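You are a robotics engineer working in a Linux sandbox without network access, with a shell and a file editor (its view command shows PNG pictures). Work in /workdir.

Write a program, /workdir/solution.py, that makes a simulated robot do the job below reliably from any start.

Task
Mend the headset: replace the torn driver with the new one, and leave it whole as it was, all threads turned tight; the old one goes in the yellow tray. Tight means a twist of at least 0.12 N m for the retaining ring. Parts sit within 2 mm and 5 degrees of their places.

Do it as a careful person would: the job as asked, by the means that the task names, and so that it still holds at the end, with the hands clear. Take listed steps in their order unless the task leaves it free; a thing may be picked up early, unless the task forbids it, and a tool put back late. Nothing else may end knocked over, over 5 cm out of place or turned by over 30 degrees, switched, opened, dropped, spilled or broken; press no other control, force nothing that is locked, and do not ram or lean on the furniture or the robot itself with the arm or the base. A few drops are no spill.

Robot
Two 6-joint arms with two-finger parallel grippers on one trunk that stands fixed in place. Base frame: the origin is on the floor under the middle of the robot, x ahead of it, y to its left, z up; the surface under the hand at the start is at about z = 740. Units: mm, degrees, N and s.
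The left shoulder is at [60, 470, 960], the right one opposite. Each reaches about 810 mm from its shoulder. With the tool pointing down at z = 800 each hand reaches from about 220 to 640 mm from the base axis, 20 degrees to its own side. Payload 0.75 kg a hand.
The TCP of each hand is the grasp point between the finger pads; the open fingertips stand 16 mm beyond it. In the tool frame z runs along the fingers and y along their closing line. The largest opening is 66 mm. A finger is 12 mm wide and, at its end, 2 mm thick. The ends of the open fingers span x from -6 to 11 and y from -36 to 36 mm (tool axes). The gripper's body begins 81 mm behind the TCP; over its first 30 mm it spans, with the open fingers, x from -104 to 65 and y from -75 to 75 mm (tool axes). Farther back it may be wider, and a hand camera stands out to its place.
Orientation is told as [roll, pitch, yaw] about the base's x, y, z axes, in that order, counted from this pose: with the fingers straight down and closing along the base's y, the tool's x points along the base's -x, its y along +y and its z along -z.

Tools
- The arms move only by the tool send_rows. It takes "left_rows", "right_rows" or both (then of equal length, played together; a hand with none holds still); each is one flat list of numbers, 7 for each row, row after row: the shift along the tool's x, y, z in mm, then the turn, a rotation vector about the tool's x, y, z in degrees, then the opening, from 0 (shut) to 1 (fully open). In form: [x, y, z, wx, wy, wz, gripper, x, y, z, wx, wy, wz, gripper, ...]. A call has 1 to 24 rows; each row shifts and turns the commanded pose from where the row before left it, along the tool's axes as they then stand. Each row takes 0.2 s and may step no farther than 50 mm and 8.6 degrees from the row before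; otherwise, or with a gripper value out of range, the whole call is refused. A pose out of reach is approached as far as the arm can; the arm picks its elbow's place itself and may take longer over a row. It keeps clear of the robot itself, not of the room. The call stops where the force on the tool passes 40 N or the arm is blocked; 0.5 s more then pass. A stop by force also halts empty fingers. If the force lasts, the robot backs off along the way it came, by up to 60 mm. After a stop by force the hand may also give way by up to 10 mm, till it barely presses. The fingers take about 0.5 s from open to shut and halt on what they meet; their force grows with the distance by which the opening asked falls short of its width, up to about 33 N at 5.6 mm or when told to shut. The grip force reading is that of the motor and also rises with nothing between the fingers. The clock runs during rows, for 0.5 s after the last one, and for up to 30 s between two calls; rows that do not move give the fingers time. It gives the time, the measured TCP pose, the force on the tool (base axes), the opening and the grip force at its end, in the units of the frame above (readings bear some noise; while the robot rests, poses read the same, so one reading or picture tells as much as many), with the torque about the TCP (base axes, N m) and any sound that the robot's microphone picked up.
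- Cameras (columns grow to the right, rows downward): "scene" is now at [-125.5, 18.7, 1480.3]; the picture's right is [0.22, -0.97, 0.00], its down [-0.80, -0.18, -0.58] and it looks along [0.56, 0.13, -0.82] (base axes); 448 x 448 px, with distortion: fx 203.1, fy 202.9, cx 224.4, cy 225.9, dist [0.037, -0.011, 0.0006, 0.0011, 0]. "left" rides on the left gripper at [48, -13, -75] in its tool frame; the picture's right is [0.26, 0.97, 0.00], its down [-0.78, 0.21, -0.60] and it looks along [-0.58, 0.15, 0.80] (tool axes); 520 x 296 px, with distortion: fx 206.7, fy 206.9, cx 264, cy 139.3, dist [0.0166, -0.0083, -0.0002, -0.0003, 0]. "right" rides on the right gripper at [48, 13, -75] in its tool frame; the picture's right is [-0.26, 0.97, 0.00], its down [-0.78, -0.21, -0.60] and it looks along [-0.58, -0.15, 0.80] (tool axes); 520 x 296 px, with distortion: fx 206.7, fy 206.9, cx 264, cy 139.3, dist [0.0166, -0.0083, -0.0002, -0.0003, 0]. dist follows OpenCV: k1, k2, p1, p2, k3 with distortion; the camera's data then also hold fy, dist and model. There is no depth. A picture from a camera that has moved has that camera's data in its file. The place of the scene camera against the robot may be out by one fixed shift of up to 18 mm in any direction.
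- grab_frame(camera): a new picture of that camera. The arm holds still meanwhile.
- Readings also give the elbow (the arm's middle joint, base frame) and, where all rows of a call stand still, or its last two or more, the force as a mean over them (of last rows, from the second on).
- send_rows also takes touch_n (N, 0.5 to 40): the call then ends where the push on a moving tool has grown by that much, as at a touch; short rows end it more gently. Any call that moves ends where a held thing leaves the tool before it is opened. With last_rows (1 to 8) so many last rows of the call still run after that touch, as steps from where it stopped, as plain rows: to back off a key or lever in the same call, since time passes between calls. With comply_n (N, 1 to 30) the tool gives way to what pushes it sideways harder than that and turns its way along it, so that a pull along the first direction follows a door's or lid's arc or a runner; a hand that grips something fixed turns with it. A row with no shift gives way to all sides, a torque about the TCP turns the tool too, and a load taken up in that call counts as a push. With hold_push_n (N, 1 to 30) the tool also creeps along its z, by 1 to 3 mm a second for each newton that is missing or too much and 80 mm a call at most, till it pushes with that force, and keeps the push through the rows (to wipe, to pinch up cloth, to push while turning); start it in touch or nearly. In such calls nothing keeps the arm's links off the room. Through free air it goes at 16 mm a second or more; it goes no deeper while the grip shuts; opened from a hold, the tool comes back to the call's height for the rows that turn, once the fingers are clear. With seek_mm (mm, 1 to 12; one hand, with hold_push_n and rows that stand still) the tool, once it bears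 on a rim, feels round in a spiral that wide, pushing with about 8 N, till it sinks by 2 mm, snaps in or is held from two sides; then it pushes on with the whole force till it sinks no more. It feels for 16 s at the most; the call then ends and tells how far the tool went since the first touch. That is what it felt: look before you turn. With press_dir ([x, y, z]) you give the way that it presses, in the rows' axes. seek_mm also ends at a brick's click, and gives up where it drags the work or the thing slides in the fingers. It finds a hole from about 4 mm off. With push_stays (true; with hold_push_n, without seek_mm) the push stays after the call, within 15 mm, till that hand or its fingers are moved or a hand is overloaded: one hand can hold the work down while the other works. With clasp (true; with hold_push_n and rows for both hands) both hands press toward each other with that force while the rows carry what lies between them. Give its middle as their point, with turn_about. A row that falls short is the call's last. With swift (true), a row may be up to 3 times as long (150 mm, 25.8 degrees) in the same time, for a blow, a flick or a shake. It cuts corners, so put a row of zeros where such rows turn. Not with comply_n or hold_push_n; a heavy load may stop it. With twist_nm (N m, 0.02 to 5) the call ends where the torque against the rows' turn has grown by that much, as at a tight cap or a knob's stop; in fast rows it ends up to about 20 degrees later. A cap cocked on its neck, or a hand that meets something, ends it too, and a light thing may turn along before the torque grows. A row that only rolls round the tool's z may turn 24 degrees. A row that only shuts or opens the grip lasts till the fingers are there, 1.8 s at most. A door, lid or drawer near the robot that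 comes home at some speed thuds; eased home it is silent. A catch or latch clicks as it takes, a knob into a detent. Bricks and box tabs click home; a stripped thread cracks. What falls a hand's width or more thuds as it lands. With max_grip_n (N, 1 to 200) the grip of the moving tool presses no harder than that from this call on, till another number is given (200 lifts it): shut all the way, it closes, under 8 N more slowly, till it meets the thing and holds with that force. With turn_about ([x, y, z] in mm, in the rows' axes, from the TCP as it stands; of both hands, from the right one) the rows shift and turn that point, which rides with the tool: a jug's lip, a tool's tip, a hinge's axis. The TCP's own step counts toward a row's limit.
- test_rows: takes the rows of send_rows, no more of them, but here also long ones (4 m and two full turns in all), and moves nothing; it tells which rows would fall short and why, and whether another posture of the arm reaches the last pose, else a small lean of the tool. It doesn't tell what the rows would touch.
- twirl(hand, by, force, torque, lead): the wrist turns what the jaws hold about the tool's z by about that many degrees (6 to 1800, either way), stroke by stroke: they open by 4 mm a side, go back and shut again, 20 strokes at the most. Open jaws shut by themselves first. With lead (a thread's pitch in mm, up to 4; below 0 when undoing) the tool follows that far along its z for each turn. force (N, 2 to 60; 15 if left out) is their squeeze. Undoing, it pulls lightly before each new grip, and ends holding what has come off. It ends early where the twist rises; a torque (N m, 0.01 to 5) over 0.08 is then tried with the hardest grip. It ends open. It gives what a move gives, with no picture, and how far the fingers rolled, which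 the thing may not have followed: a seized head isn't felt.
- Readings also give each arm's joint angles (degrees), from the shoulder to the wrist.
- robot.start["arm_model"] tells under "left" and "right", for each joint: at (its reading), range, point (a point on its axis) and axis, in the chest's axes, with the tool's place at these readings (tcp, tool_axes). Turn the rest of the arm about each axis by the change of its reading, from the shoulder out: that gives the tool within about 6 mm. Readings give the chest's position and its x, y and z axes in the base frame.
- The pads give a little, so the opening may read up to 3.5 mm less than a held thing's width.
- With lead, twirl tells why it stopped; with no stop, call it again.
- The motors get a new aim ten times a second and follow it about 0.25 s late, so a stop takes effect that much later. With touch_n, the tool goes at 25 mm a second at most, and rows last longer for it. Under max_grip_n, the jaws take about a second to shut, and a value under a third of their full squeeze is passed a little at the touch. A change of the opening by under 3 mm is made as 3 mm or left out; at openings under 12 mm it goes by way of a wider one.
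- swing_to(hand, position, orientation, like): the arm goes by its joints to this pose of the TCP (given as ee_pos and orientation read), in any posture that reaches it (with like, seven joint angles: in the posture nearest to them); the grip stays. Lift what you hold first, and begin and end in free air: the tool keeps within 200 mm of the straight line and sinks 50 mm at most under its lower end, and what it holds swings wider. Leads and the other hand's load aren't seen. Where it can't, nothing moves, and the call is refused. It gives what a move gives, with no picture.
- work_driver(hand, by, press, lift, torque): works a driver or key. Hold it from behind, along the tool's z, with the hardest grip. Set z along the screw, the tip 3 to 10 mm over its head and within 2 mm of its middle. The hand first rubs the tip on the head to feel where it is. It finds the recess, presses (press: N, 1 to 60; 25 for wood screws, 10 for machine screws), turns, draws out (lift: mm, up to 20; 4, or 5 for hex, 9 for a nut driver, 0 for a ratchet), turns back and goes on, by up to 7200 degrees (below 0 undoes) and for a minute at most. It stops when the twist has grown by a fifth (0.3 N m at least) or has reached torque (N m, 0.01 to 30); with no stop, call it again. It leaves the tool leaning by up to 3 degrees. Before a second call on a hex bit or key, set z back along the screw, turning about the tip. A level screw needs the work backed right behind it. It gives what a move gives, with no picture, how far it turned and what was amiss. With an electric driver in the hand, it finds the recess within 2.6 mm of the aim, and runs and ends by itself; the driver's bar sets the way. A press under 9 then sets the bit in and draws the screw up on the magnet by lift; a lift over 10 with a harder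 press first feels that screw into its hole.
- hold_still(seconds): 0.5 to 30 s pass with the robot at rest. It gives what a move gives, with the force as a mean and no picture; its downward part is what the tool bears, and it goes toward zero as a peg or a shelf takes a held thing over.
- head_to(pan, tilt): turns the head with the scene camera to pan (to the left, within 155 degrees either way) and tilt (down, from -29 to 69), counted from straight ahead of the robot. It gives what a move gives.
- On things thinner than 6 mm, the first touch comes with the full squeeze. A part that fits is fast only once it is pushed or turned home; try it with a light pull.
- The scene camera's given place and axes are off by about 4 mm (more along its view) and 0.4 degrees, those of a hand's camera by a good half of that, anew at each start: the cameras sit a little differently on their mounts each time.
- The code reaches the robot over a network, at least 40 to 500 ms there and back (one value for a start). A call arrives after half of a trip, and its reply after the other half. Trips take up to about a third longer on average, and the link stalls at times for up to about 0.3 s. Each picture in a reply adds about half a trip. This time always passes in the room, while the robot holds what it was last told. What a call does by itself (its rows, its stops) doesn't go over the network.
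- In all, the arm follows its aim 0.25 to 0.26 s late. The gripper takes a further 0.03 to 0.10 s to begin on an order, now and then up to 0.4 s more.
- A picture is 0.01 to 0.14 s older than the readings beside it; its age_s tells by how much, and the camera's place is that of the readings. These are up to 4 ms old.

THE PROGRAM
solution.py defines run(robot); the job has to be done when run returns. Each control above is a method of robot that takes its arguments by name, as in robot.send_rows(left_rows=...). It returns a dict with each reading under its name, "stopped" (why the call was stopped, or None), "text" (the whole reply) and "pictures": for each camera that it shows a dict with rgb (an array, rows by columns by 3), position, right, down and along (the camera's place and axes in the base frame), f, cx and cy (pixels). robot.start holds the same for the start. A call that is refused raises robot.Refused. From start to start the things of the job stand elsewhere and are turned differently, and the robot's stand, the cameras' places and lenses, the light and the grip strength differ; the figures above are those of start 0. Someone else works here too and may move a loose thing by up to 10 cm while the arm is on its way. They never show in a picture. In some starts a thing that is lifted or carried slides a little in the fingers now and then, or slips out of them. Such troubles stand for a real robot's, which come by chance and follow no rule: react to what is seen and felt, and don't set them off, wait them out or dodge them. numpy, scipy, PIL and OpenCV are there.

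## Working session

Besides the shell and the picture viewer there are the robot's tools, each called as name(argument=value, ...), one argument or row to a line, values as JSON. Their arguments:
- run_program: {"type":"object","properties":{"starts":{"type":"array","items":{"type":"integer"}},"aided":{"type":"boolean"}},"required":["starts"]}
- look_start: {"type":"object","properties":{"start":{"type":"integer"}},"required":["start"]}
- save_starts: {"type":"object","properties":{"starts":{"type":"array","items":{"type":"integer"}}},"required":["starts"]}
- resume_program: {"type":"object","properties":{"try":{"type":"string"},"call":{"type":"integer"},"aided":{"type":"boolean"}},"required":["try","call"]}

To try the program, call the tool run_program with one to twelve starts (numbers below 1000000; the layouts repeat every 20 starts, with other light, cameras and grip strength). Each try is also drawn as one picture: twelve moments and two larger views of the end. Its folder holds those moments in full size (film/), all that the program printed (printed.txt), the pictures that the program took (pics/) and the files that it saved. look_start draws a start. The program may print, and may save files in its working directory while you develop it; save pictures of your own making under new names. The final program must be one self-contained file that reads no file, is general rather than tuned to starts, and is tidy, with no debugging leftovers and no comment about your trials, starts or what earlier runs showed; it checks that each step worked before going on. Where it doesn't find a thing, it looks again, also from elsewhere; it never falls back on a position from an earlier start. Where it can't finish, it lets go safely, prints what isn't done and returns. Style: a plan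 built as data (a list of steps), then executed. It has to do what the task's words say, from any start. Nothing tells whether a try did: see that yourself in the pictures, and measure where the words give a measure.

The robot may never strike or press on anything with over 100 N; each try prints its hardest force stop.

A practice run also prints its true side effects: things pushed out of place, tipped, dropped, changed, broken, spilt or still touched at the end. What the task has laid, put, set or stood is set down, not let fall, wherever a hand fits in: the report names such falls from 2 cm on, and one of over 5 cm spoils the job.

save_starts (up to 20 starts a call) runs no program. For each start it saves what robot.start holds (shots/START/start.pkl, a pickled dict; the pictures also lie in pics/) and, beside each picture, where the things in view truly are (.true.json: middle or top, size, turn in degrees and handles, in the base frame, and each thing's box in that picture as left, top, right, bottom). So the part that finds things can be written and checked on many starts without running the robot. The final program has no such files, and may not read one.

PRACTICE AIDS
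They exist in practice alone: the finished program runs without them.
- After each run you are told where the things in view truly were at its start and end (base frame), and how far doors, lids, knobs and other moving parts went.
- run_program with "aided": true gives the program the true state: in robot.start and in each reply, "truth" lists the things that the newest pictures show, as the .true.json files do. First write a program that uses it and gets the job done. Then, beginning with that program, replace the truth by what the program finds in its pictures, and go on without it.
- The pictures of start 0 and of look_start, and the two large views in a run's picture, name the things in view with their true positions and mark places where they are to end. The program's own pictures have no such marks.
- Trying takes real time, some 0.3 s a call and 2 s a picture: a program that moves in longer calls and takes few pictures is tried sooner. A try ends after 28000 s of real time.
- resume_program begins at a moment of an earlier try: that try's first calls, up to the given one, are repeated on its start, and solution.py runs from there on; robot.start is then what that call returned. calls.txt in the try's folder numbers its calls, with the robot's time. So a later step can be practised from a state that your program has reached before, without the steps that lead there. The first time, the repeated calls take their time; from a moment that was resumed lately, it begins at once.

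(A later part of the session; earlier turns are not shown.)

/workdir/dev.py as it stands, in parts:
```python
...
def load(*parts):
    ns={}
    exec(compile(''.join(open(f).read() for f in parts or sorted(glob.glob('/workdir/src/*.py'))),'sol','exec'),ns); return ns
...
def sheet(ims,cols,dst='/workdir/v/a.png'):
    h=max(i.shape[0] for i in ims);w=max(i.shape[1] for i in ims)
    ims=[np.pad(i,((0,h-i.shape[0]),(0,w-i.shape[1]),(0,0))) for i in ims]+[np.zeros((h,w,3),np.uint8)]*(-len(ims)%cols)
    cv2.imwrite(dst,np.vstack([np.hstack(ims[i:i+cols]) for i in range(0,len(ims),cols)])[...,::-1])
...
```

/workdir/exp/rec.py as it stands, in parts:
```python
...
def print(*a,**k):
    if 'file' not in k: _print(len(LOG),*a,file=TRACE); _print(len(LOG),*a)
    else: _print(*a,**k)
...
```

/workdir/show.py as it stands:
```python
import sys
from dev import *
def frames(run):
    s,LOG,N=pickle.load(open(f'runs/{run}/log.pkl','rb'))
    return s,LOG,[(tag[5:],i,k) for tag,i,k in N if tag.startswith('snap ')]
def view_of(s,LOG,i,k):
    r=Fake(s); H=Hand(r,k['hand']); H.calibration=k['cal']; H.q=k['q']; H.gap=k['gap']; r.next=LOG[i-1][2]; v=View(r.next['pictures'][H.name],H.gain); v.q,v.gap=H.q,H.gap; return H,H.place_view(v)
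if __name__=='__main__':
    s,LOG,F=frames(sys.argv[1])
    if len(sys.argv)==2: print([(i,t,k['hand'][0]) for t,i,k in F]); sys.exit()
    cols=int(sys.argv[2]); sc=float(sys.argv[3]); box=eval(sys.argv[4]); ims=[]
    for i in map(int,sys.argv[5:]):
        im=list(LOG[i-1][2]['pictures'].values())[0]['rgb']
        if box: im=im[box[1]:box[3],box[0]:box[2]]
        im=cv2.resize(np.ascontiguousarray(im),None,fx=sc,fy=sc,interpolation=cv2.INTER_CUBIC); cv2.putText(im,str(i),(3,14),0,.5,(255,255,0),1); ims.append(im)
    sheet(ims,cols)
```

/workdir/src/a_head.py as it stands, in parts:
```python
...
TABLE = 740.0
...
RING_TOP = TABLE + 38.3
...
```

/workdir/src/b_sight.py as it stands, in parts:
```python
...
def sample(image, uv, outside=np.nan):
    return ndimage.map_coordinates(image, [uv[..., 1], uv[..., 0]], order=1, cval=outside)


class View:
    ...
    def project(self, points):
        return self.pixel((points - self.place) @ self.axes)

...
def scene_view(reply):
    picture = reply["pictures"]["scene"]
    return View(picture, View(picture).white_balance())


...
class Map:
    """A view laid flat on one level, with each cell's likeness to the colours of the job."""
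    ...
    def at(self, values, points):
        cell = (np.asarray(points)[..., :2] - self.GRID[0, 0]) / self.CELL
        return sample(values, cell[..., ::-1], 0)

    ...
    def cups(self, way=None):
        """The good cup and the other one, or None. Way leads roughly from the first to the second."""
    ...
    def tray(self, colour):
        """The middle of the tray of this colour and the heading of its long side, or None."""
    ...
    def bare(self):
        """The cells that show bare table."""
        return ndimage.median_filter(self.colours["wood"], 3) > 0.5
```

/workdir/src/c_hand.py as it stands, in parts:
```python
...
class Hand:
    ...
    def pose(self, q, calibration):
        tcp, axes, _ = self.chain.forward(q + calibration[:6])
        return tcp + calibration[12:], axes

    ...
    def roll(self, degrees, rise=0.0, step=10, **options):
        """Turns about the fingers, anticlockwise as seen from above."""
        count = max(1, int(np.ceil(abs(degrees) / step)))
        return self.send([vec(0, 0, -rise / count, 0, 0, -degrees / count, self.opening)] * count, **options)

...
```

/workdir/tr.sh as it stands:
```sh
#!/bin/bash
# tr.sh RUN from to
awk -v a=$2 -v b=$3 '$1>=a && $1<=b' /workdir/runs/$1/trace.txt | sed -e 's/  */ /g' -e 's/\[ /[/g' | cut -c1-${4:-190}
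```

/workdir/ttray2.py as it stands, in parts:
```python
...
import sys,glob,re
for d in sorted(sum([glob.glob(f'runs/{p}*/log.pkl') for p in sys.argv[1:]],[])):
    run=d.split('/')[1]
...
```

run_program(
  starts=[21,41,47,61,81,42,44,46,48,50,51,52],
  aided=true,
)

```text
start 21: the program ran to its end; ended at 501 s after 380 calls; force stops 0; side effects: none; picture: runs/023_start21/film.png
truly, at the start (base frame, mm): studio headset middle [506.0, -46.0, 753.0], turned -98.0 degrees; new driver middle [469.0, 218.0, 754.0], turned -112.0 degrees; good driver middle [431.0, -98.0, 767.0], turned -98.0 degrees; retaining ring middle [448.0, 25.0, 771.0], turned -98.0 degrees; ear pad middle [448.0, 25.0, 777.0], turned -98.0 degrees; retaining ring middle [431.0, -98.0, 771.0], turned -98.0 degrees; ear pad middle [431.0, -98.0, 777.0], turned -98.0 degrees; torn driver middle [448.0, 25.0, 767.0], turned -98.0 degrees; scrap top [523.0, -299.0, 744.0], turned -110.0 degrees; blue spares tray middle [469.0, 218.0, 745.0], turned -112.0 degrees; yellow tray middle [523.0, -299.0, 754.0], turned -110.0 degrees
truly, at the end (base frame, mm): studio headset middle [505.0, -43.0, 753.0], turned -97.0 degrees; new driver middle [447.0, 27.0, 767.0], turned 167.0 degrees; good driver middle [431.0, -96.0, 767.0], turned -97.0 degrees; retaining ring middle [447.0, 27.0, 771.0], turned -56.0 degrees; ear pad middle [447.0, 27.0, 777.0], turned -100.0 degrees; retaining ring middle [431.0, -96.0, 771.0], turned -97.0 degrees; ear pad middle [431.0, -96.0, 777.0], turned -97.0 degrees; torn driver middle [520.0, -298.0, 752.0], turned -119.0 degrees; scrap top [523.0, -299.0, 744.0], turned -110.0 degrees; blue spares tray middle [469.0, 218.0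, 745.0], turned -112.0 degrees; yellow tray middle [523.0, -299.0, 754.0], turned -110.0 degrees; orange plug middle [351.0, -671.0, 746.0], turned 0.0 degrees; orange plug middle [391.0, -671.0, 746.0], turned 0.0 degrees; yellow plug middle [499.0, -671.0, 746.0], turned 0.0 degrees
8 trouble (find the headset and the trays): the headset and the two trays are not all in sight
14 trouble (find the headset and the trays): the headset and the two trays are not all in sight
18 done: find the headset and the trays
32 done: calibrate the working arm
46 done: calibrate the helping arm
81 done: pull off the ear pad
122 done: unscrew the retaining ring
160 done: take out the torn driver
203 done: put the torn driver in the yellow tray
258 done: seat the new driver
326 done: screw the retaining ring tight
376 done: press the ear pad on
380 done: take the hands away
380 the headset is mended

start 41: the program ran to its end; ended at 33 s after 32 calls; force stops 0; side effects: none; picture: runs/023_start41/film.png
truly, at the start (base frame, mm): studio headset middle [506.0, -45.0, 753.0], turned -98.0 degrees; new driver middle [469.0, 218.0, 754.0], turned -112.0 degrees; good driver middle [431.0, -98.0, 767.0], turned -98.0 degrees; retaining ring middle [448.0, 25.0, 771.0], turned -98.0 degrees; ear pad middle [448.0, 25.0, 777.0], turned -98.0 degrees; retaining ring middle [431.0, -98.0, 771.0], turned -98.0 degrees; ear pad middle [431.0, -98.0, 777.0], turned -98.0 degrees; torn driver middle [448.0, 25.0, 767.0], turned -98.0 degrees; scrap top [523.0, -299.0, 744.0], turned -110.0 degrees; blue spares tray middle [469.0, 218.0, 745.0], turned -112.0 degrees; yellow tray middle [523.0, -299.0, 754.0], turned -110.0 degrees
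truly, at the end (base frame, mm): studio headset middle [506.0, -45.0, 753.0], turned -98.0 degrees; new driver middle [469.0, 218.0, 754.0], turned -112.0 degrees; good driver middle [431.0, -98.0, 767.0], turned -98.0 degrees; retaining ring middle [448.0, 25.0, 771.0], turned -98.0 degrees; ear pad middle [448.0, 25.0, 777.0], turned -98.0 degrees; retaining ring middle [431.0, -98.0, 771.0], turned -98.0 degrees; ear pad middle [431.0, -98.0, 777.0], turned -98.0 degrees; torn driver middle [448.0, 25.0, 767.0], turned -98.0 degrees; scrap top [523.0, -299.0, 744.0], turned -110.0 degrees; blue spares tray middle [469.0, 218.0, 745.0], turned -112.0 degrees; yellow tray middle [523.0, -299.0, 754.0], turned -110.0 degrees; orange plug middle [351.0, -671.0, 746.0], turned 0.0 degrees; orange plug middle [391.0, -671.0, 746.0], turned 0.0 degrees; red plug middle [425.0, -671.0, 746.0], turned 0.0 degrees; red plug middle [465.0, -671.0, 746.0], turned 0.0 degrees; yellow plug middle [499.0, -671.0, 746.0], turned 0.0 degrees
8 trouble (find the headset and the trays): the headset and the two trays are not all in sight
14 trouble (find the headset and the trays): the headset and the two trays are not all in sight
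20 trouble (find the headset and the trays): the headset and the two trays are not all in sight
26 trouble (find the headset and the trays): the headset and the two trays are not all in sight
32 trouble (find the headset and the trays): the headset and the two trays are not all in sight
32 done: take the hands away
32 not done: find the headset and the trays; calibrate the working arm; calibrate the helping arm; pull off the ear pad; unscrew the retaining ring; take out the torn driver; put the torn driver in the yellow tray; seat the new driver; screw the retaining ring tight; press the ear pad on

start 47: the program ran to its end; ended at 510 s after 349 calls; force stops 0; side effects: none; picture: runs/023_start47/film.png
truly, at the start (base frame, mm): studio headset middle [505.0, 54.0, 753.0], turned -103.0 degrees; new driver middle [471.0, 306.0, 754.0], turned 7.0 degrees; good driver middle [426.0, 9.0, 767.0], turned -103.0 degrees; retaining ring middle [454.0, 130.0, 771.0], turned -103.0 degrees; ear pad middle [454.0, 130.0, 777.0], turned -103.0 degrees; retaining ring middle [426.0, 9.0, 771.0], turned -103.0 degrees; ear pad middle [426.0, 9.0, 777.0], turned -103.0 degrees; torn driver middle [454.0, 130.0, 767.0], turned -103.0 degrees; scrap top [502.0, -183.0, 744.0], turned -67.0 degrees; blue spares tray middle [446.0, 296.0, 745.0], turned -96.0 degrees; yellow tray middle [502.0, -183.0, 754.0], turned -67.0 degrees
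truly, at the end (base frame, mm): studio headset middle [506.0, 54.0, 753.0], turned -103.0 degrees; new driver middle [455.0, 129.0, 767.0], turned -77.0 degrees; good driver middle [427.0, 9.0, 767.0], turned -103.0 degrees; retaining ring middle [455.0, 130.0, 771.0], turned -67.0 degrees; ear pad middle [455.0, 130.0, 777.0], turned -111.0 degrees; retaining ring middle [426.0, 9.0, 771.0], turned -103.0 degrees; ear pad middle [426.0, 9.0, 777.0], turned -103.0 degrees; torn driver middle [501.0, -180.0, 752.0], turned -79.0 degrees; scrap top [502.0, -183.0, 744.0], turned -67.0 degrees; blue spares tray middle [445.0, 295.0, 745.0], turned -96.0 degrees; orange plug middle [351.0, -571.0, 746.0], turned 0.0 degrees; orange plug middle [391.0, -571.0, 746.0], turned 0.0 degrees; red plug middle [425.0, -571.0, 746.0], turned 0.0 degrees; yellow tray middle [502.0, -183.0, 754.0], turned -67.0 degrees; red plug middle [465.0, -571.0, 746.0], turned 0.0 degrees; yellow plug middle [499.0, -571.0, 746.0], turned 0.0 degrees
1 done: find the headset and the trays
16 done: calibrate the working arm
29 done: calibrate the helping arm
71 done: pull off the ear pad
104 done: unscrew the retaining ring
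139 done: take out the torn driver
174 done: put the torn driver in the yellow tray
231 done: seat the new driver
295 done: screw the retaining ring tight
345 done: press the ear pad on
349 done: take the hands away
349 the headset is mended

start 61: the program ran to its end; ended at 570 s after 423 calls; force stops 0; side effects: none; picture: runs/023_start61/film.png
truly, at the start (base frame, mm): studio headset middle [506.0, -45.0, 753.0], turned -98.0 degrees; new driver middle [469.0, 218.0, 754.0], turned -112.0 degrees; good driver middle [431.0, -98.0, 767.0], turned -98.0 degrees; retaining ring middle [448.0, 25.0, 771.0], turned -98.0 degrees; ear pad middle [448.0, 25.0, 777.0], turned -98.0 degrees; retaining ring middle [431.0, -98.0, 771.0], turned -98.0 degrees; ear pad middle [431.0, -98.0, 777.0], turned -98.0 degrees; torn driver middle [448.0, 25.0, 767.0], turned -98.0 degrees; scrap top [523.0, -299.0, 744.0], turned -110.0 degrees; blue spares tray middle [469.0, 218.0, 745.0], turned -112.0 degrees; yellow tray middle [523.0, -299.0, 754.0], turned -110.0 degrees
truly, at the end (base frame, mm): studio headset middle [505.0, -41.0, 753.0], turned -97.0 degrees; new driver middle [446.0, 28.0, 767.0], turned 166.0 degrees; good driver middle [431.0, -95.0, 767.0], turned -97.0 degrees; retaining ring middle [446.0, 28.0, 771.0], turned -58.0 degrees; ear pad middle [446.0, 28.0, 777.0], turned -98.0 degrees; retaining ring middle [431.0, -95.0, 771.0], turned -97.0 degrees; ear pad middle [431.0, -95.0, 777.0], turned -97.0 degrees; torn driver middle [520.0, -297.0, 752.0], turned -119.0 degrees; scrap top [523.0, -299.0, 744.0], turned -110.0 degrees; blue spares tray middle [469.0, 218.0, 745.0], turned -112.0 degrees; yellow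 tray middle [523.0, -299.0, 754.0], turned -110.0 degrees; orange plug middle [351.0, -671.0, 746.0], turned 0.0 degrees; orange plug middle [391.0, -671.0, 746.0], turned 0.0 degrees; red plug middle [425.0, -671.0, 746.0], turned 0.0 degrees; red plug middle [465.0, -671.0, 746.0], turned 0.0 degrees; yellow plug middle [499.0, -671.0, 746.0], turned 0.0 degrees
8 trouble (find the headset and the trays): the headset and the two trays are not all in sight
10 done: find the headset and the trays
23 done: calibrate the working arm
36 done: calibrate the helping arm
72 done: pull off the ear pad
109 done: unscrew the retaining ring
143 done: take out the torn driver
183 done: put the torn driver in the yellow tray
250 done: seat the new driver
357 done: screw the retaining ring tight
419 done: press the ear pad on
423 done: take the hands away
423 the headset is mended

start 81: the program ran to its end; ended at 39 s after 32 calls; force stops 0; side effects: none; picture: runs/023_start81/film.png
truly, at the start (base frame, mm): studio headset middle [506.0, -46.0, 753.0], turned -98.0 degrees; new driver middle [469.0, 218.0, 754.0], turned -112.0 degrees; good driver middle [431.0, -98.0, 767.0], turned -98.0 degrees; retaining ring middle [448.0, 25.0, 771.0], turned -98.0 degrees; ear pad middle [448.0, 25.0, 777.0], turned -98.0 degrees; retaining ring middle [431.0, -98.0, 771.0], turned -98.0 degrees; ear pad middle [431.0, -98.0, 777.0], turned -98.0 degrees; torn driver middle [448.0, 25.0, 767.0], turned -98.0 degrees; scrap top [523.0, -299.0, 744.0], turned -110.0 degrees; yellow tray middle [523.0, -299.0, 754.0], turned -110.0 degrees; blue spares tray middle [469.0, 218.0, 745.0], turned -112.0 degrees
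truly, at the end (base frame, mm): studio headset middle [506.0, -46.0, 753.0], turned -98.0 degrees; new driver middle [469.0, 218.0, 754.0], turned -112.0 degrees; good driver middle [431.0, -98.0, 767.0], turned -98.0 degrees; retaining ring middle [448.0, 25.0, 771.0], turned -98.0 degrees; ear pad middle [448.0, 25.0, 777.0], turned -98.0 degrees; retaining ring middle [431.0, -98.0, 771.0], turned -98.0 degrees; ear pad middle [431.0, -98.0, 777.0], turned -98.0 degrees; torn driver middle [448.0, 25.0, 767.0], turned -98.0 degrees; scrap top [523.0, -299.0, 744.0], turned -110.0 degrees; blue spares tray middle [469.0, 218.0, 745.0], turned -112.0 degrees; yellow tray middle [523.0, -299.0, 754.0], turned -110.0 degrees; orange plug middle [351.0, -671.0, 746.0], turned 0.0 degrees; orange plug middle [391.0, -671.0, 746.0], turned 0.0 degrees; red plug middle [425.0, -671.0, 746.0], turned 0.0 degrees; red plug middle [465.0, -671.0, 746.0], turned 0.0 degrees; yellow plug middle [499.0, -671.0, 746.0], turned 0.0 degrees
8 trouble (find the headset and the trays): the headset and the two trays are not all in sight
14 trouble (find the headset and the trays): the headset and the two trays are not all in sight
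20 trouble (find the headset and the trays): the headset and the two trays are not all in sight
26 trouble (find the headset and the trays): the headset and the two trays are not all in sight
32 trouble (find the headset and the trays): the headset and the two trays are not all in sight
32 done: take the hands away
32 not done: find the headset and the trays; calibrate the working arm; calibrate the helping arm; pull off the ear pad; unscrew the retaining ring; take out the torn driver; put the torn driver in the yellow tray; seat the new driver; screw the retaining ring tight; press the ear pad on

start 42: the program ran to its end; ended at 488 s after 336 calls; force stops 0; side effects: none; picture: runs/023_start42/film.png
truly, at the start (base frame, mm): studio headset middle [395.0, 36.0, 753.0], turned -90.0 degrees; new driver middle [352.0, 286.0, 754.0], turned 146.0 degrees; good driver middle [328.0, -26.0, 767.0], turned -90.0 degrees; retaining ring middle [328.0, 98.0, 771.0], turned -90.0 degrees; ear pad middle [328.0, 98.0, 777.0], turned -90.0 degrees; retaining ring middle [328.0, -26.0, 771.0], turned -90.0 degrees; ear pad middle [328.0, -26.0, 777.0], turned -90.0 degrees; torn driver middle [328.0, 98.0, 767.0], turned -90.0 degrees; scrap top [351.0, -171.0, 744.0], turned -80.0 degrees; yellow tray middle [351.0, -171.0, 754.0], turned -80.0 degrees; blue spares tray middle [326.0, 324.0, 745.0], turned -78.0 degrees; headset leaflet middle [674.0, 117.0, 873.0], turned -100.0 degrees
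truly, at the end (base frame, mm): studio headset middle [394.0, 34.0, 753.0], turned -90.0 degrees; new driver middle [327.0, 96.0, 767.0], turned 65.0 degrees; good driver middle [327.0, -28.0, 767.0], turned -90.0 degrees; retaining ring middle [328.0, 96.0, 771.0], turned -63.0 degrees; ear pad middle [328.0, 96.0, 777.0], turned -91.0 degrees; retaining ring middle [327.0, -28.0, 771.0], turned -90.0 degrees; ear pad middle [327.0, -28.0, 777.0], turned -90.0 degrees; torn driver middle [349.0, -172.0, 752.0], turned -67.0 degrees; scrap top [351.0, -171.0, 744.0], turned -80.0 degrees; blue spares tray middle [326.0, 324.0, 745.0], turned -78.0 degrees; yellow tray middle [351.0, -171.0, 754.0], turned -80.0 degrees; red plug middle [275.0, -571.0, 746.0], turned 0.0 degrees; orange plug middle [241.0, -571.0, 746.0], turned 0.0 degrees; red plug middle [315.0, -571.0, 746.0], turned 0.0 degrees; orange plug middle [201.0, -571.0, 746.0], turned 0.0 degrees; yellow plug middle [349.0, -571.0, 746.0], turned 0.0 degrees
1 done: find the headset and the trays
16 done: calibrate the working arm
29 done: calibrate the helping arm
64 done: pull off the ear pad
97 done: unscrew the retaining ring
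126 done: take out the torn driver
169 done: put the torn driver in the yellow tray
227 done: seat the new driver
288 done: screw the retaining ring tight
332 done: press the ear pad on
336 done: take the hands away
336 the headset is mended

start 44: the program ran to its end; ended at 472 s after 349 calls; force stops 0; side effects: none; picture: runs/023_start44/film.png
truly, at the start (base frame, mm): studio headset middle [414.0, -24.0, 753.0], turned -96.0 degrees; new driver middle [430.0, 236.0, 754.0], turned 58.0 degrees; good driver middle [341.0, -79.0, 767.0], turned -96.0 degrees; retaining ring middle [353.0, 44.0, 771.0], turned -96.0 degrees; ear pad middle [353.0, 44.0, 777.0], turned -96.0 degrees; retaining ring middle [341.0, -79.0, 771.0], turned -96.0 degrees; ear pad middle [341.0, -79.0, 777.0], turned -96.0 degrees; torn driver middle [353.0, 44.0, 767.0], turned -96.0 degrees; scrap top [476.0, -252.0, 744.0], turned -115.0 degrees; yellow tray middle [476.0, -252.0, 754.0], turned -115.0 degrees; blue spares tray middle [465.0, 226.0, 745.0], turned -119.0 degrees
truly, at the end (base frame, mm): studio headset middle [413.0, -24.0, 753.0], turned -96.0 degrees; new driver middle [353.0, 44.0, 767.0], turned -22.0 degrees; good driver middle [341.0, -80.0, 767.0], turned -96.0 degrees; retaining ring middle [353.0, 44.0, 771.0], turned -56.0 degrees; ear pad middle [353.0, 44.0, 777.0], turned -98.0 degrees; retaining ring middle [341.0, -80.0, 771.0], turned -96.0 degrees; ear pad middle [341.0, -80.0, 777.0], turned -96.0 degrees; torn driver middle [474.0, -250.0, 752.0], turned -123.0 degrees; scrap top [476.0, -252.0, 744.0], turned -115.0 degrees; blue spares tray middle [463.0, 227.0, 745.0], turned -119.0 degrees; yellow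 tray middle [476.0, -252.0, 754.0], turned -115.0 degrees; orange plug middle [301.0, -671.0, 746.0], turned 0.0 degrees; orange plug middle [341.0, -671.0, 746.0], turned 0.0 degrees; red plug middle [375.0, -671.0, 746.0], turned 0.0 degrees; red plug middle [415.0, -671.0, 746.0], turned 0.0 degrees; yellow plug middle [449.0, -671.0, 746.0], turned 0.0 degrees
1 done: find the headset and the trays
15 done: calibrate the working arm
28 done: calibrate the helping arm
62 done: pull off the ear pad
95 done: unscrew the retaining ring
126 done: take out the torn driver
172 done: put the torn driver in the yellow tray
226 done: seat the new driver
299 done: screw the retaining ring tight
345 done: press the ear pad on
349 done: take the hands away
349 the headset is mended

start 46: the program ran to its end; ended at 492 s after 375 calls; force stops 0; side effects: none; picture: runs/023_start46/film.png
truly, at the start (base frame, mm): studio headset middle [456.0, 142.0, 753.0], turned -99.0 degrees; new driver middle [475.0, 327.0, 754.0], turned -148.0 degrees; good driver middle [380.0, 91.0, 767.0], turned -99.0 degrees; retaining ring middle [400.0, 214.0, 771.0], turned -99.0 degrees; ear pad middle [400.0, 214.0, 777.0], turned -99.0 degrees; retaining ring middle [380.0, 91.0, 771.0], turned -99.0 degrees; ear pad middle [380.0, 91.0, 777.0], turned -99.0 degrees; torn driver middle [400.0, 214.0, 767.0], turned -99.0 degrees; scrap top [489.0, -134.0, 744.0], turned -81.0 degrees; yellow tray middle [489.0, -134.0, 754.0], turned -81.0 degrees; blue spares tray middle [501.0, 366.0, 745.0], turned -81.0 degrees
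truly, at the end (base frame, mm): studio headset middle [453.0, 140.0, 753.0], turned -98.0 degrees; new driver middle [396.0, 211.0, 767.0], turned 124.0 degrees; good driver middle [378.0, 88.0, 767.0], turned -98.0 degrees; retaining ring middle [396.0, 211.0, 771.0], turned -76.0 degrees; ear pad middle [396.0, 211.0, 777.0], turned -103.0 degrees; retaining ring middle [378.0, 88.0, 771.0], turned -98.0 degrees; ear pad middle [378.0, 88.0, 777.0], turned -98.0 degrees; torn driver middle [489.0, -134.0, 752.0], turned -92.0 degrees; scrap top [490.0, -134.0, 744.0], turned -81.0 degrees; orange plug middle [351.0, -521.0, 746.0], turned 0.0 degrees; blue spares tray middle [501.0, 366.0, 745.0], turned -81.0 degrees; red plug middle [425.0, -521.0, 746.0], turned 0.0 degrees; red plug middle [465.0, -521.0, 746.0], turned 0.0 degrees; yellow plug middle [499.0, -521.0, 746.0], turned 0.0 degrees; yellow tray middle [490.0, -134.0, 754.0], turned -81.0 degrees; yellow plug middle [539.0, -521.0, 746.0], turned 0.0 degrees
1 done: find the headset and the trays
14 done: calibrate the working arm
27 done: calibrate the helping arm
62 done: pull off the ear pad
96 done: unscrew the retaining ring
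135 done: take out the torn driver
150 trouble (put the torn driver in the yellow tray): the torn driver is not where it was
196 done: put the torn driver in the yellow tray
249 done: seat the new driver
323 done: screw the retaining ring tight
371 done: press the ear pad on
375 done: take the hands away
375 the headset is mended

start 48: the program ran to its end; ended at 428 s after 333 calls; force stops 0; side effects: none; picture: runs/023_start48/film.png
truly, at the start (base frame, mm): studio headset middle [425.0, 93.0, 753.0], turned -88.0 degrees; new driver middle [442.0, 293.0, 754.0], turned -37.0 degrees; good driver middle [360.0, 29.0, 767.0], turned -88.0 degrees; retaining ring middle [356.0, 153.0, 771.0], turned -88.0 degrees; ear pad middle [356.0, 153.0, 777.0], turned -88.0 degrees; retaining ring middle [360.0, 29.0, 771.0], turned -88.0 degrees; ear pad middle [360.0, 29.0, 777.0], turned -88.0 degrees; torn driver middle [356.0, 153.0, 767.0], turned -88.0 degrees; scrap top [440.0, -179.0, 744.0], turned -83.0 degrees; yellow tray middle [440.0, -179.0, 754.0], turned -83.0 degrees; blue spares tray middle [412.0, 294.0, 745.0], turned -100.0 degrees
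truly, at the end (base frame, mm): studio headset middle [423.0, 94.0, 753.0], turned -88.0 degrees; new driver middle [354.0, 153.0, 767.0], turned -115.0 degrees; good driver middle [358.0, 30.0, 767.0], turned -88.0 degrees; retaining ring middle [354.0, 153.0, 771.0], turned -49.0 degrees; ear pad middle [354.0, 153.0, 777.0], turned -91.0 degrees; retaining ring middle [358.0, 30.0, 771.0], turned -88.0 degrees; ear pad middle [358.0, 30.0, 777.0], turned -88.0 degrees; torn driver middle [436.0, -178.0, 752.0], turned -82.0 degrees; scrap top [440.0, -179.0, 744.0], turned -83.0 degrees; blue spares tray middle [412.0, 294.0, 745.0], turned -100.0 degrees; yellow tray middle [440.0, -179.0, 754.0], turned -83.0 degrees; orange plug middle [301.0, -571.0, 746.0], turned 0.0 degrees; orange plug middle [341.0, -571.0, 746.0], turned 0.0 degrees; red plug middle [375.0, -571.0, 746.0], turned 0.0 degrees; red plug middle [415.0, -571.0, 746.0], turned 0.0 degrees; yellow plug middle [449.0, -571.0, 746.0], turned 0.0 degrees
1 done: find the headset and the trays
15 done: calibrate the working arm
29 done: calibrate the helping arm
62 done: pull off the ear pad
93 done: unscrew the retaining ring
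129 done: take out the torn driver
161 done: put the torn driver in the yellow tray
216 done: seat the new driver
282 done: screw the retaining ring tight
329 done: press the ear pad on
333 done: take the hands away
333 the headset is mended

start 50: the program ran to its end; ended at 448 s after 343 calls; force stops 0; side effects: none; picture: runs/023_start50/film.png
truly, at the start (base frame, mm): studio headset middle [418.0, 27.0, 753.0], turned -100.0 degrees; new driver middle [469.0, 289.0, 754.0], turned 86.0 degrees; good driver middle [342.0, -23.0, 767.0], turned -100.0 degrees; retaining ring middle [363.0, 100.0, 771.0], turned -100.0 degrees; ear pad middle [363.0, 100.0, 777.0], turned -100.0 degrees; retaining ring middle [342.0, -23.0, 771.0], turned -100.0 degrees; ear pad middle [342.0, -23.0, 777.0], turned -100.0 degrees; torn driver middle [363.0, 100.0, 767.0], turned -100.0 degrees; scrap top [396.0, -208.0, 744.0], turned -90.0 degrees; yellow tray middle [396.0, -208.0, 754.0], turned -90.0 degrees; blue spares tray middle [455.0, 266.0, 745.0], turned -117.0 degrees; headset leaflet middle [690.0, 67.0, 873.0], turned -81.0 degrees
truly, at the end (base frame, mm): studio headset middle [416.0, 28.0, 753.0], turned -99.0 degrees; new driver middle [360.0, 99.0, 767.0], turned 6.0 degrees; good driver middle [340.0, -23.0, 767.0], turned -99.0 degrees; retaining ring middle [360.0, 100.0, 771.0], turned -78.0 degrees; ear pad middle [360.0, 100.0, 777.0], turned -101.0 degrees; retaining ring middle [340.0, -23.0, 771.0], turned -99.0 degrees; ear pad middle [340.0, -23.0, 777.0], turned -99.0 degrees; torn driver middle [396.0, -208.0, 752.0], turned -100.0 degrees; scrap top [397.0, -207.0, 744.0], turned -90.0 degrees; yellow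 tray middle [397.0, -207.0, 754.0], turned -90.0 degrees; blue spares tray middle [455.0, 266.0, 745.0], turned -117.0 degrees; orange plug middle [301.0, -621.0, 746.0], turned 0.0 degrees; orange plug middle [341.0, -621.0, 746.0], turned 0.0 degrees; red plug middle [375.0, -621.0, 746.0], turned 0.0 degrees; red plug middle [415.0, -621.0, 746.0], turned 0.0 degrees; yellow plug middle [449.0, -621.0, 746.0], turned 0.0 degrees
1 done: find the headset and the trays
14 done: calibrate the working arm
27 done: calibrate the helping arm
60 done: pull off the ear pad
94 done: unscrew the retaining ring
127 done: take out the torn driver
167 done: put the torn driver in the yellow tray
217 done: seat the new driver
287 done: screw the retaining ring tight
339 done: press the ear pad on
343 done: take the hands away
343 the headset is mended

start 51: the program ran to its end; ended at 437 s after 334 calls; force stops 0; side effects: none; picture: runs/023_start51/film.png
truly, at the start (base frame, mm): studio headset middle [389.0, 116.0, 753.0], turned -80.0 degrees; new driver middle [449.0, 377.0, 754.0], turned 78.0 degrees; good driver middle [334.0, 43.0, 767.0], turned -80.0 degrees; retaining ring middle [313.0, 166.0, 771.0], turned -80.0 degrees; ear pad middle [313.0, 166.0, 777.0], turned -80.0 degrees; retaining ring middle [334.0, 43.0, 771.0], turned -80.0 degrees; ear pad middle [334.0, 43.0, 777.0], turned -80.0 degrees; torn driver middle [313.0, 166.0, 767.0], turned -80.0 degrees; scrap top [428.0, -121.0, 744.0], turned -125.0 degrees; blue spares tray middle [472.0, 348.0, 745.0], turned -101.0 degrees; yellow tray middle [428.0, -121.0, 754.0], turned -125.0 degrees; headset leaflet middle [764.0, 98.0, 873.0], turned -78.0 degrees
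truly, at the end (base frame, mm): studio headset middle [390.0, 113.0, 753.0], turned -82.0 degrees; new driver middle [314.0, 165.0, 767.0], turned -3.0 degrees; good driver middle [333.0, 41.0, 767.0], turned -82.0 degrees; retaining ring middle [314.0, 164.0, 771.0], turned -45.0 degrees; ear pad middle [314.0, 164.0, 777.0], turned -85.0 degrees; retaining ring middle [333.0, 41.0, 771.0], turned -82.0 degrees; ear pad middle [333.0, 41.0, 777.0], turned -82.0 degrees; torn driver middle [427.0, -118.0, 752.0], turned -114.0 degrees; scrap top [429.0, -120.0, 744.0], turned -125.0 degrees; orange plug middle [301.0, -521.0, 746.0], turned 0.0 degrees; orange plug middle [341.0, -521.0, 746.0], turned 0.0 degrees; blue spares tray middle [472.0, 348.0, 745.0], turned -101.0 degrees; red plug middle [375.0, -521.0, 746.0], turned 0.0 degrees; red plug middle [415.0, -521.0, 746.0], turned 0.0 degrees; yellow plug middle [449.0, -521.0, 746.0], turned 0.0 degrees; yellow tray middle [429.0, -120.0, 754.0], turned -125.0 degrees
1 done: find the headset and the trays
14 done: calibrate the working arm
29 done: calibrate the helping arm
65 done: pull off the ear pad
97 done: unscrew the retaining ring
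136 done: take out the torn driver
167 done: put the torn driver in the yellow tray
217 done: seat the new driver
284 done: screw the retaining ring tight
330 done: press the ear pad on
334 done: take the hands away
334 the headset is mended

start 52: the program ran to its end; ended at 795 s after 590 calls; force stops 0; side effects: hp driver torn on the floor; picture: runs/023_start52/film.png
truly, at the start (base frame, mm): studio headset middle [475.0, 87.0, 753.0], turned -79.0 degrees; new driver middle [456.0, 345.0, 754.0], turned 39.0 degrees; good driver middle [422.0, 14.0, 767.0], turned -79.0 degrees; retaining ring middle [398.0, 135.0, 771.0], turned -79.0 degrees; ear pad middle [398.0, 135.0, 777.0], turned -79.0 degrees; retaining ring middle [422.0, 14.0, 771.0], turned -79.0 degrees; ear pad middle [422.0, 14.0, 777.0], turned -79.0 degrees; torn driver middle [398.0, 135.0, 767.0], turned -79.0 degrees; scrap top [445.0, -167.0, 744.0], turned -121.0 degrees; blue spares tray middle [477.0, 306.0, 745.0], turned -86.0 degrees; yellow tray middle [445.0, -167.0, 754.0], turned -121.0 degrees
truly, at the end (base frame, mm): studio headset middle [476.0, 84.0, 753.0], turned -80.0 degrees; new driver middle [400.0, 134.0, 767.0], turned -44.0 degrees; good driver middle [421.0, 12.0, 767.0], turned -80.0 degrees; retaining ring middle [400.0, 134.0, 771.0], turned -60.0 degrees; ear pad middle [400.0, 134.0, 777.0], turned -80.0 degrees; retaining ring middle [421.0, 12.0, 771.0], turned -80.0 degrees; ear pad middle [421.0, 12.0, 777.0], turned -80.0 degrees; scrap top [445.0, -167.0, 744.0], turned -121.0 degrees; blue spares tray middle [477.0, 306.0, 745.0], turned -86.0 degrees; orange plug middle [351.0, -571.0, 746.0], turned 0.0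 degrees; yellow tray middle [445.0, -167.0, 754.0], turned -121.0 degrees; orange plug middle [391.0, -571.0, 746.0], turned 0.0 degrees; red plug middle [425.0, -571.0, 746.0], turned 0.0 degrees; yellow plug middle [499.0, -571.0, 746.0], turned 0.0 degrees; yellow plug middle [539.0, -571.0, 746.0], turned 0.0 degrees; blue plug middle [573.0, -571.0, 746.0], turned 0.0 degrees
1 done: find the headset and the trays
15 done: calibrate the working arm
28 done: calibrate the helping arm
61 done: pull off the ear pad
95 done: unscrew the retaining ring
129 done: take out the torn driver
180 trouble (put the torn driver in the yellow tray): the torn driver is not in sight
227 trouble (put the torn driver in the yellow tray): the torn driver is not in sight
279 trouble (put the torn driver in the yellow tray): the torn driver is not in sight
336 trouble (put the torn driver in the yellow tray): the torn driver is not in sight
386 trouble (put the torn driver in the yellow tray): the torn driver is not in sight
462 done: seat the new driver
529 done: screw the retaining ring tight
586 done: press the ear pad on
590 done: take the hands away
590 not done: put the torn driver in the yellow tray
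```

```bash
cd /workdir && ./tr.sh 023_start52 95 150 200 | sed -e 's/new\[[^ ]* //; s/reta\[[^ ]* *//; s/ear\[[^ ]* *//; s/lag \[[^]]*\]//' | cut -c1-150 | head -70; grep -c heard runs/023_start52/trace.txt; grep "reply" runs/023_start52/trace.txt | cut -c1-200 | head
```

```text
95 move l to [468. 434. 778.] err [1.2 -0.5 -0.6]
95 done: unscrew the retaining ring
96 move r to [412. 46. 817.] err [-1.7 -1.6 -1.9]
97 move r to [418. 16. 845.] err [-1. -0.1 1.1]
98 move r to [280. -350. 930.] err [2.4 1.6 0.6]
99 move l to [470. 434. 830.] err [1. -0.4 0.5]
100 move l to [250. 40. 955.] err [-2.5 -0.8 -1.2]
102 look l [247.7 38.4 954.4] torn[398,134,767]/-79/0
102 spot [265. 0. 740.] cup [395.73 146.47 0. ]
103 move l to [396. 146. 830.] err [2.5 -2.5 1.2]
105 look l [398. 143.8 830.4] torn[398,134,767]/-79/0
105 sight cup_face 182 0.97 [395.42 146.09 765.1 ] [-0.1 0.2]
106 move l to [398. 146. 807.] err [-2.6 -0. -1. ]
109 settle 3 calls, err [0.71 -0.16 0.6 ]
110 move l to [398. 146. 787.] err [-1.9 2.1 -0.1]
115 settle 5 calls, err [0.53 -0.12 1.46]
116 gap 0 l p [398.7 145.4 786.1] tilt 0.2  F [-2.3 2.6 2.3] Tz 0.02 gap 38.0
117 move l to [399. 145. 798.] err [0.3 -1. 1.4]
118 move l to [399. 144. 809.] err [1.1 -1.3 2.5]
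119 move l to [268. 0. 808.] err [-1. 1.8 0.5]
120 move l to [268. 0. 776.] err [-0.1 -1.7 0.7]
123 look l [267.9 -1.2 775.8] torn[264,-10,756]/-79/0
123 sight torn_driver 36 0.69 [264.95 -1.29 765.01] [-0.4 -0.1]
124 settle 1 calls, err [0.29 -0.21 0.26]
125 push 4 err [-1.43 4.22 -4.9 ] l p [266.5 4.3 761.8] tilt 0.4  F [1.2 -1.8 6.6] Tz -0.06 gap 38.0
126 reply send_rows ['heard: thud, thud']
127 reply send_rows ['heard: thud']
127 move l to [266. 5. 780.] err [0.1 0.6 0.4]
128 move l to [266. 6. 830.] err [-0.7 0.4 -0.8]
129 move l to [280. 350. 930.] err [2.5 2.6 1.4]
129 done: take out the torn driver
130 move r to [358. -169. 955.] err [-0.1 1.2 0. ]
132 look r [359. -167.2 955.3] torn[225,127,20]/-127/74
133 move r to [264. 4. 830.] err [-2.7 3.6 0.2]
135 look r [261. 9. 830.2] torn[225,127,20]/-127/73
135 sight torn driver None
135 sight torn driver None
135 sight torn driver None
136 move r to [240. 4. 955.] err [0.3 -1.2 -0.9]
138 look r [240.4 3.2 954.9] torn[225,127,20]/-127/72
139 move r to [475. 22. 830.] err [0.2 -2.8 1.8]
142 look r [475.9 20.8 832. ] torn[252,103,8]/-120/0
142 sight torn driver None
142 sight torn driver None
142 sight torn driver None
143 move r to [240. 4. 955.] err [-3.2 -1.5 -0.1]
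145 look r [236.3 2.5 954.8] torn[252,103,8]/-120/0
146 move r to [470. 22. 830.] err [0.3 1.6 1.1]
149 look r [471.3 25.2 830.9] torn[252,103,8]/-120/0
149 sight torn driver None
149 sight torn driver None
149 sight torn driver None
150 move r to [244. 4. 955.] err [-6. 1.1 0.9]
4
51    reply send_rows ['heard: pop']
126    reply send_rows ['heard: thud, thud']
127    reply send_rows ['heard: thud']
581    reply send_rows ['heard: snap']
```

```bash
cd /workdir && cat > tsv.py <<'E'
from dev import *
import sys
s,LOG,N=pickle.load(open(f'runs/{sys.argv[1]}/log.pkl','rb'))
R=[s]+[o for n,k,o in LOG if n=='grab_frame' and k['camera']=='scene'][:3]
ims=[]
for r in R:
    v=scene_view(r); m=Map(v,TABLE+15)
    print(Map(v,RING_TOP).cups() is not None,m.tray('blue'),m.tray('gold'))
    patches,count=ndimage.label(ndimage.binary_opening(m.colours['gold']>0.5,iterations=2))
    for l in range(1,count+1):
        c=m.GRID[patches==l]
        if len(c)>200: print('   ',cv2.minAreaRect(c.astype(np.float32)))
    im=r['pictures']['scene']['rgb']
    ims.append(np.ascontiguousarray(im))
sheet(ims,2)
E
python3 tsv.py 023_start41
```

```text
True (array([475.43, 241.08, 744.  ]), 68.19859313964844) None
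    ((544.3750610351562, -285.6250305175781), (140.72134399414062, 139.9307861328125), 71.56504821777344)
True (array([473.96, 241.44, 744.  ]), 68.74949645996094) None
    ((542.5618896484375, -285.52227783203125), (140.38040161132812, 139.34544372558594), 70.20112609863281)
True (array([471.13, 240.39, 744.  ]), 67.7509765625) None
    ((537.8167724609375, -285.1131286621094), (139.91592407226562, 138.57058715820312), 70.34617614746094)
True (array([478.46, 241.57, 744.  ]), 68.74949645996094) None
    ((548.2918701171875, -286.5328369140625), (140.25225830078125, 140.75677490234375), 70.34617614746094)
```

```bash
cd /workdir && cat > tbare.py <<'E'
from dev import *
from show import frames,view_of
import sys
ims=[]
for a in sys.argv[1:]:
    run,i=a.split(':'); i=int(i)
    s,LOG,F=frames(run)
    k=[k for t,j,k in F if j==i][0]; H,v=view_of(s,LOG,i,k)
    m=Map(v,TABLE); b=m.bare()
    im=np.ascontiguousarray(LOG[i-1][2]['pictures'][H.name]['rgb']).copy()
    uv=v.project(m.points[::4,::4][b[::4,::4]])
    for u in uv: cv2.circle(im,(int(u[0]),int(u[1])),1,(0,255,0),-1)
    ims+= [np.ascontiguousarray(LOG[i-1][2]['pictures'][H.name]['rgb']),im]
sheet(ims,2)
E
python3 tbare.py 023_start52:102 017_start32:123
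```

```text
(no output)
```

View /workdir/v/a.png

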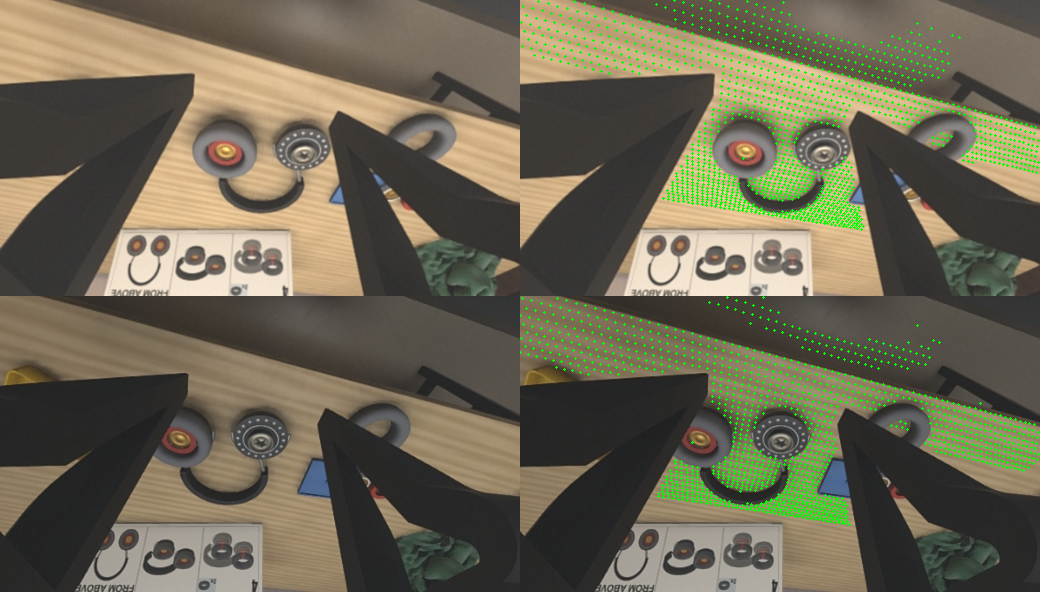

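```bash
cd /workdir && cat > tedge.py <<'E'
from dev import *
from show import frames,view_of
import sys,glob
def edge(v):
    m=Map(v,TABLE)
    uv=v.project(m.points)
    light=np.log(sample(ndimage.gaussian_filter(v.rgb[...,0],0.6),uv,0)+8)
    seen=ndimage.minimum_filter1d(m.seen,7,axis=0)
    rise=np.clip(np.roll(light,-2,0)-np.roll(light,2,0),-0.4,0.4)*seen
    x,slope,y=np.meshgrid(np.arange(160,380,1.25),np.arange(-0.2,0.201,0.01),m.GRID[0,::2,1],indexing='ij')
    sc=m.at(rise,np.stack([x+slope*y,y],-1)).sum(-1)
    i,j=np.unravel_index(sc.argmax(),sc.shape)
    other=sc[abs(x[:,0,0]-x[i,0,0])>25,j].max()
    return '%.0f/%.2f(%.0f,%.0f)'%(x[i,j,0],slope[i,j,0],sc.max(),other)
for d in sorted(sum([glob.glob(f'runs/{p}*/log.pkl') for p in sys.argv[1:]],[])):
    run=d.split('/')[1]
    s,LOG,F=frames(run)
    out=[edge(scene_view(s))]
    for t,i,k in F:
        if k['hand']=='left' and k['gap']>60:
            H,v=view_of(s,LOG,i,k)
            if H.pose(k['q'],k['cal'])[0][2]>940: out.append(edge(v))
    print(run[2:],*out[:6])
E
python3 tedge.py 023 016 015
```

```text
5_start0 290/0.00(102,7) 275/0.00(36,2) 275/0.00(36,6) 275/0.00(51,9) 275/0.00(35,5)
5_start1 278/0.00(102,9) 282/0.00(46,4) 285/-0.01(46,4) 285/0.00(55,12) 282/0.00(47,5)
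5_start2 240/0.00(102,12) 365/-0.07(8,6) 362/-0.06(9,5) 186/-0.04(11,5) 362/-0.06(10,6)
5_start3 225/0.00(102,10) 246/-0.02(27,5) 246/-0.02(27,11) 248/-0.02(38,13) 246/-0.02(26,7)
5_start4 222/0.00(102,9) 225/0.00(22,4) 225/0.00(22,7) 225/0.00(31,9) 225/0.00(22,8)
5_start5 235/0.00(102,5) 230/0.00(24,3) 234/-0.01(22,8) 228/0.00(31,6) 230/0.00(23,8) 355/0.04(9,3)
6_start26 290/0.00(102,11)
6_start27 285/0.00(99,14) 282/0.00(38,3) 282/0.00(34,5) 282/-0.01(50,12) 282/0.00(34,5)
6_start28 232/0.00(102,7) 235/-0.02(21,2) 240/-0.03(20,2) 234/-0.02(34,10) 231/-0.01(19,3)
6_start30 239/-0.01(102,13) 229/0.01(27,4) 229/0.01(26,8) 229/0.02(34,10) 229/0.01(27,5)
6_start31 235/0.00(102,6) 235/0.00(22,7) 235/0.00(22,11) 232/0.00(33,7) 235/0.00(22,11)
6_start32 302/-0.01(102,12)
6_start33 282/0.00(102,37) 282/0.00(39,3) 282/0.00(38,5) 284/-0.01(55,8) 282/0.00(39,3)
6_start35 235/0.00(102,6) 228/0.00(17,3) 228/0.00(17,2) 225/0.00(30,7) 228/0.00(17,4) 295/-0.11(4,1)
6_start36 232/0.00(102,5) 235/0.00(24,2) 235/0.00(24,4) 235/-0.01(35,7) 235/0.00(23,4)
6_start37 295/0.00(100,7) 294/-0.03(42,2) 294/-0.03(42,2) 290/-0.02(55,11) 294/-0.03(41,1)
6_start38 232/0.00(102,4) 240/0.00(21,4) 238/0.00(22,5) 238/0.00(35,11) 244/-0.01(20,4)
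6_start39 235/0.00(102,6) 185/0.02(12,7) 198/0.00(12,9) 185/0.02(16,3) 195/0.00(11,5)
3_start21 282/0.00(102,10) 285/0.00(47,4) 285/0.00(48,4) 285/0.00(56,13) 288/0.00(56,13) 285/0.00(47,5)
3_start41 289/-0.01(102,10)
3_start42 220/0.00(102,10) 342/0.01(8,6) 365/-0.07(9,4) 184/-0.04(10,5) 361/-0.06(9,5) 246/-0.12(13,3)
3_start44 240/0.00(102,6) 222/0.00(23,3) 228/-0.01(23,6) 225/0.00(31,7) 228/-0.01(23,7)
3_start46 275/0.00(102,28) 291/-0.04(33,1) 295/-0.05(31,1) 284/-0.02(55,9) 284/-0.02(56,10) 295/-0.05(32,1)
3_start47 286/0.01(102,23) 282/0.00(39,4) 282/0.00(29,3) 282/0.00(39,3) 285/0.00(56,11) 285/0.00(56,11)
3_start48 230/0.00(102,5) 234/-0.01(20,2) 234/-0.01(20,7) 232/-0.01(34,11) 238/-0.02(20,4)
3_start50 222/0.00(102,11) 232/0.00(28,6) 232/0.00(27,8) 232/0.00(35,12) 232/0.00(27,5)
3_start51 232/0.00(102,5) 235/0.00(20,6) 235/0.00(21,11) 232/0.00(33,9) 232/0.00(33,9) 235/0.00(21,9)
3_start52 298/0.00(102,8) 278/0.00(35,1) 278/-0.01(34,2) 282/0.00(52,9) 278/-0.01(35,2) 275/0.00(22,3)
3_start61 280/-0.01(101,33) 282/0.00(47,4) 282/0.00(46,3) 285/0.00(57,12) 285/0.00(56,12) 282/0.00(47,4)
3_start81 282/0.00(102,7)
```

```bash
cd /workdir && python3 - <<'E'
from dev import *
s,LOG,N=pickle.load(open('runs/023_start41/log.pkl','rb'))
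v=scene_view(s); m=Map(v,TABLE+15)
im=s['pictures']['scene']['rgb'][110:260,230:400]
im=cv2.resize(np.ascontiguousarray(im),None,fx=3,fy=3,interpolation=cv2.INTER_CUBIC)
y=m.colours['yellowness'][100:196,90:200]
y=cv2.resize(np.clip(y*300,0,255).astype(np.uint8),(510,450),interpolation=cv2.INTER_NEAREST)
sheet([im,np.dstack([y]*3)],2)
E
```

```text
(no output)
```

View /workdir/v/a.png

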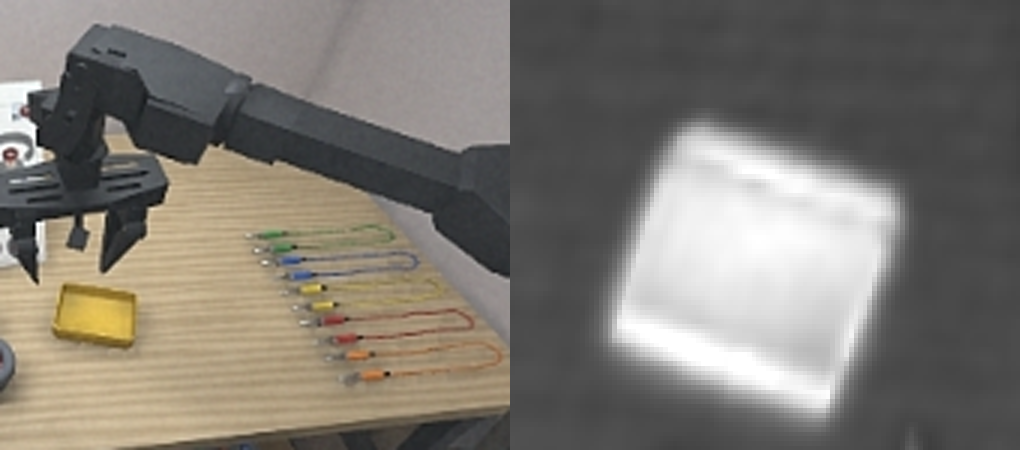

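```bash
cd /workdir && grep -h " spot " runs/023_start42/trace.txt runs/016_start39/trace.txt; a=$(grep " spot " runs/023_start42/trace.txt | sed -n 3p | cut -d' ' -f1); b=$(grep " spot " runs/016_start39/trace.txt | sed -n 3p | cut -d' ' -f1); python3 tbare.py 023_start42:$a 016_start39:$b
```

```text
32   spot [470. 250. 740.] cup [326.58  93.09   0.  ]
68   spot [470. 360. 740.] cup [327.14  92.86   0.  ]
104   spot [250.  35. 740.] cup [326.52  93.06   0.  ]
173   spot [295. 200. 740.] cup [326.21  91.99   0.  ]
20   spot [285. 635. 740.] cup [351.24 129.8    0.  ]
55   spot [470. 400. 740.] cup [351.43 130.23   0.  ]
102   spot [255.  75. 740.] cup [350.62 130.51   0.  ]
175   spot [290. 250. 740.] cup [350.43 130.03   0.  ]
```

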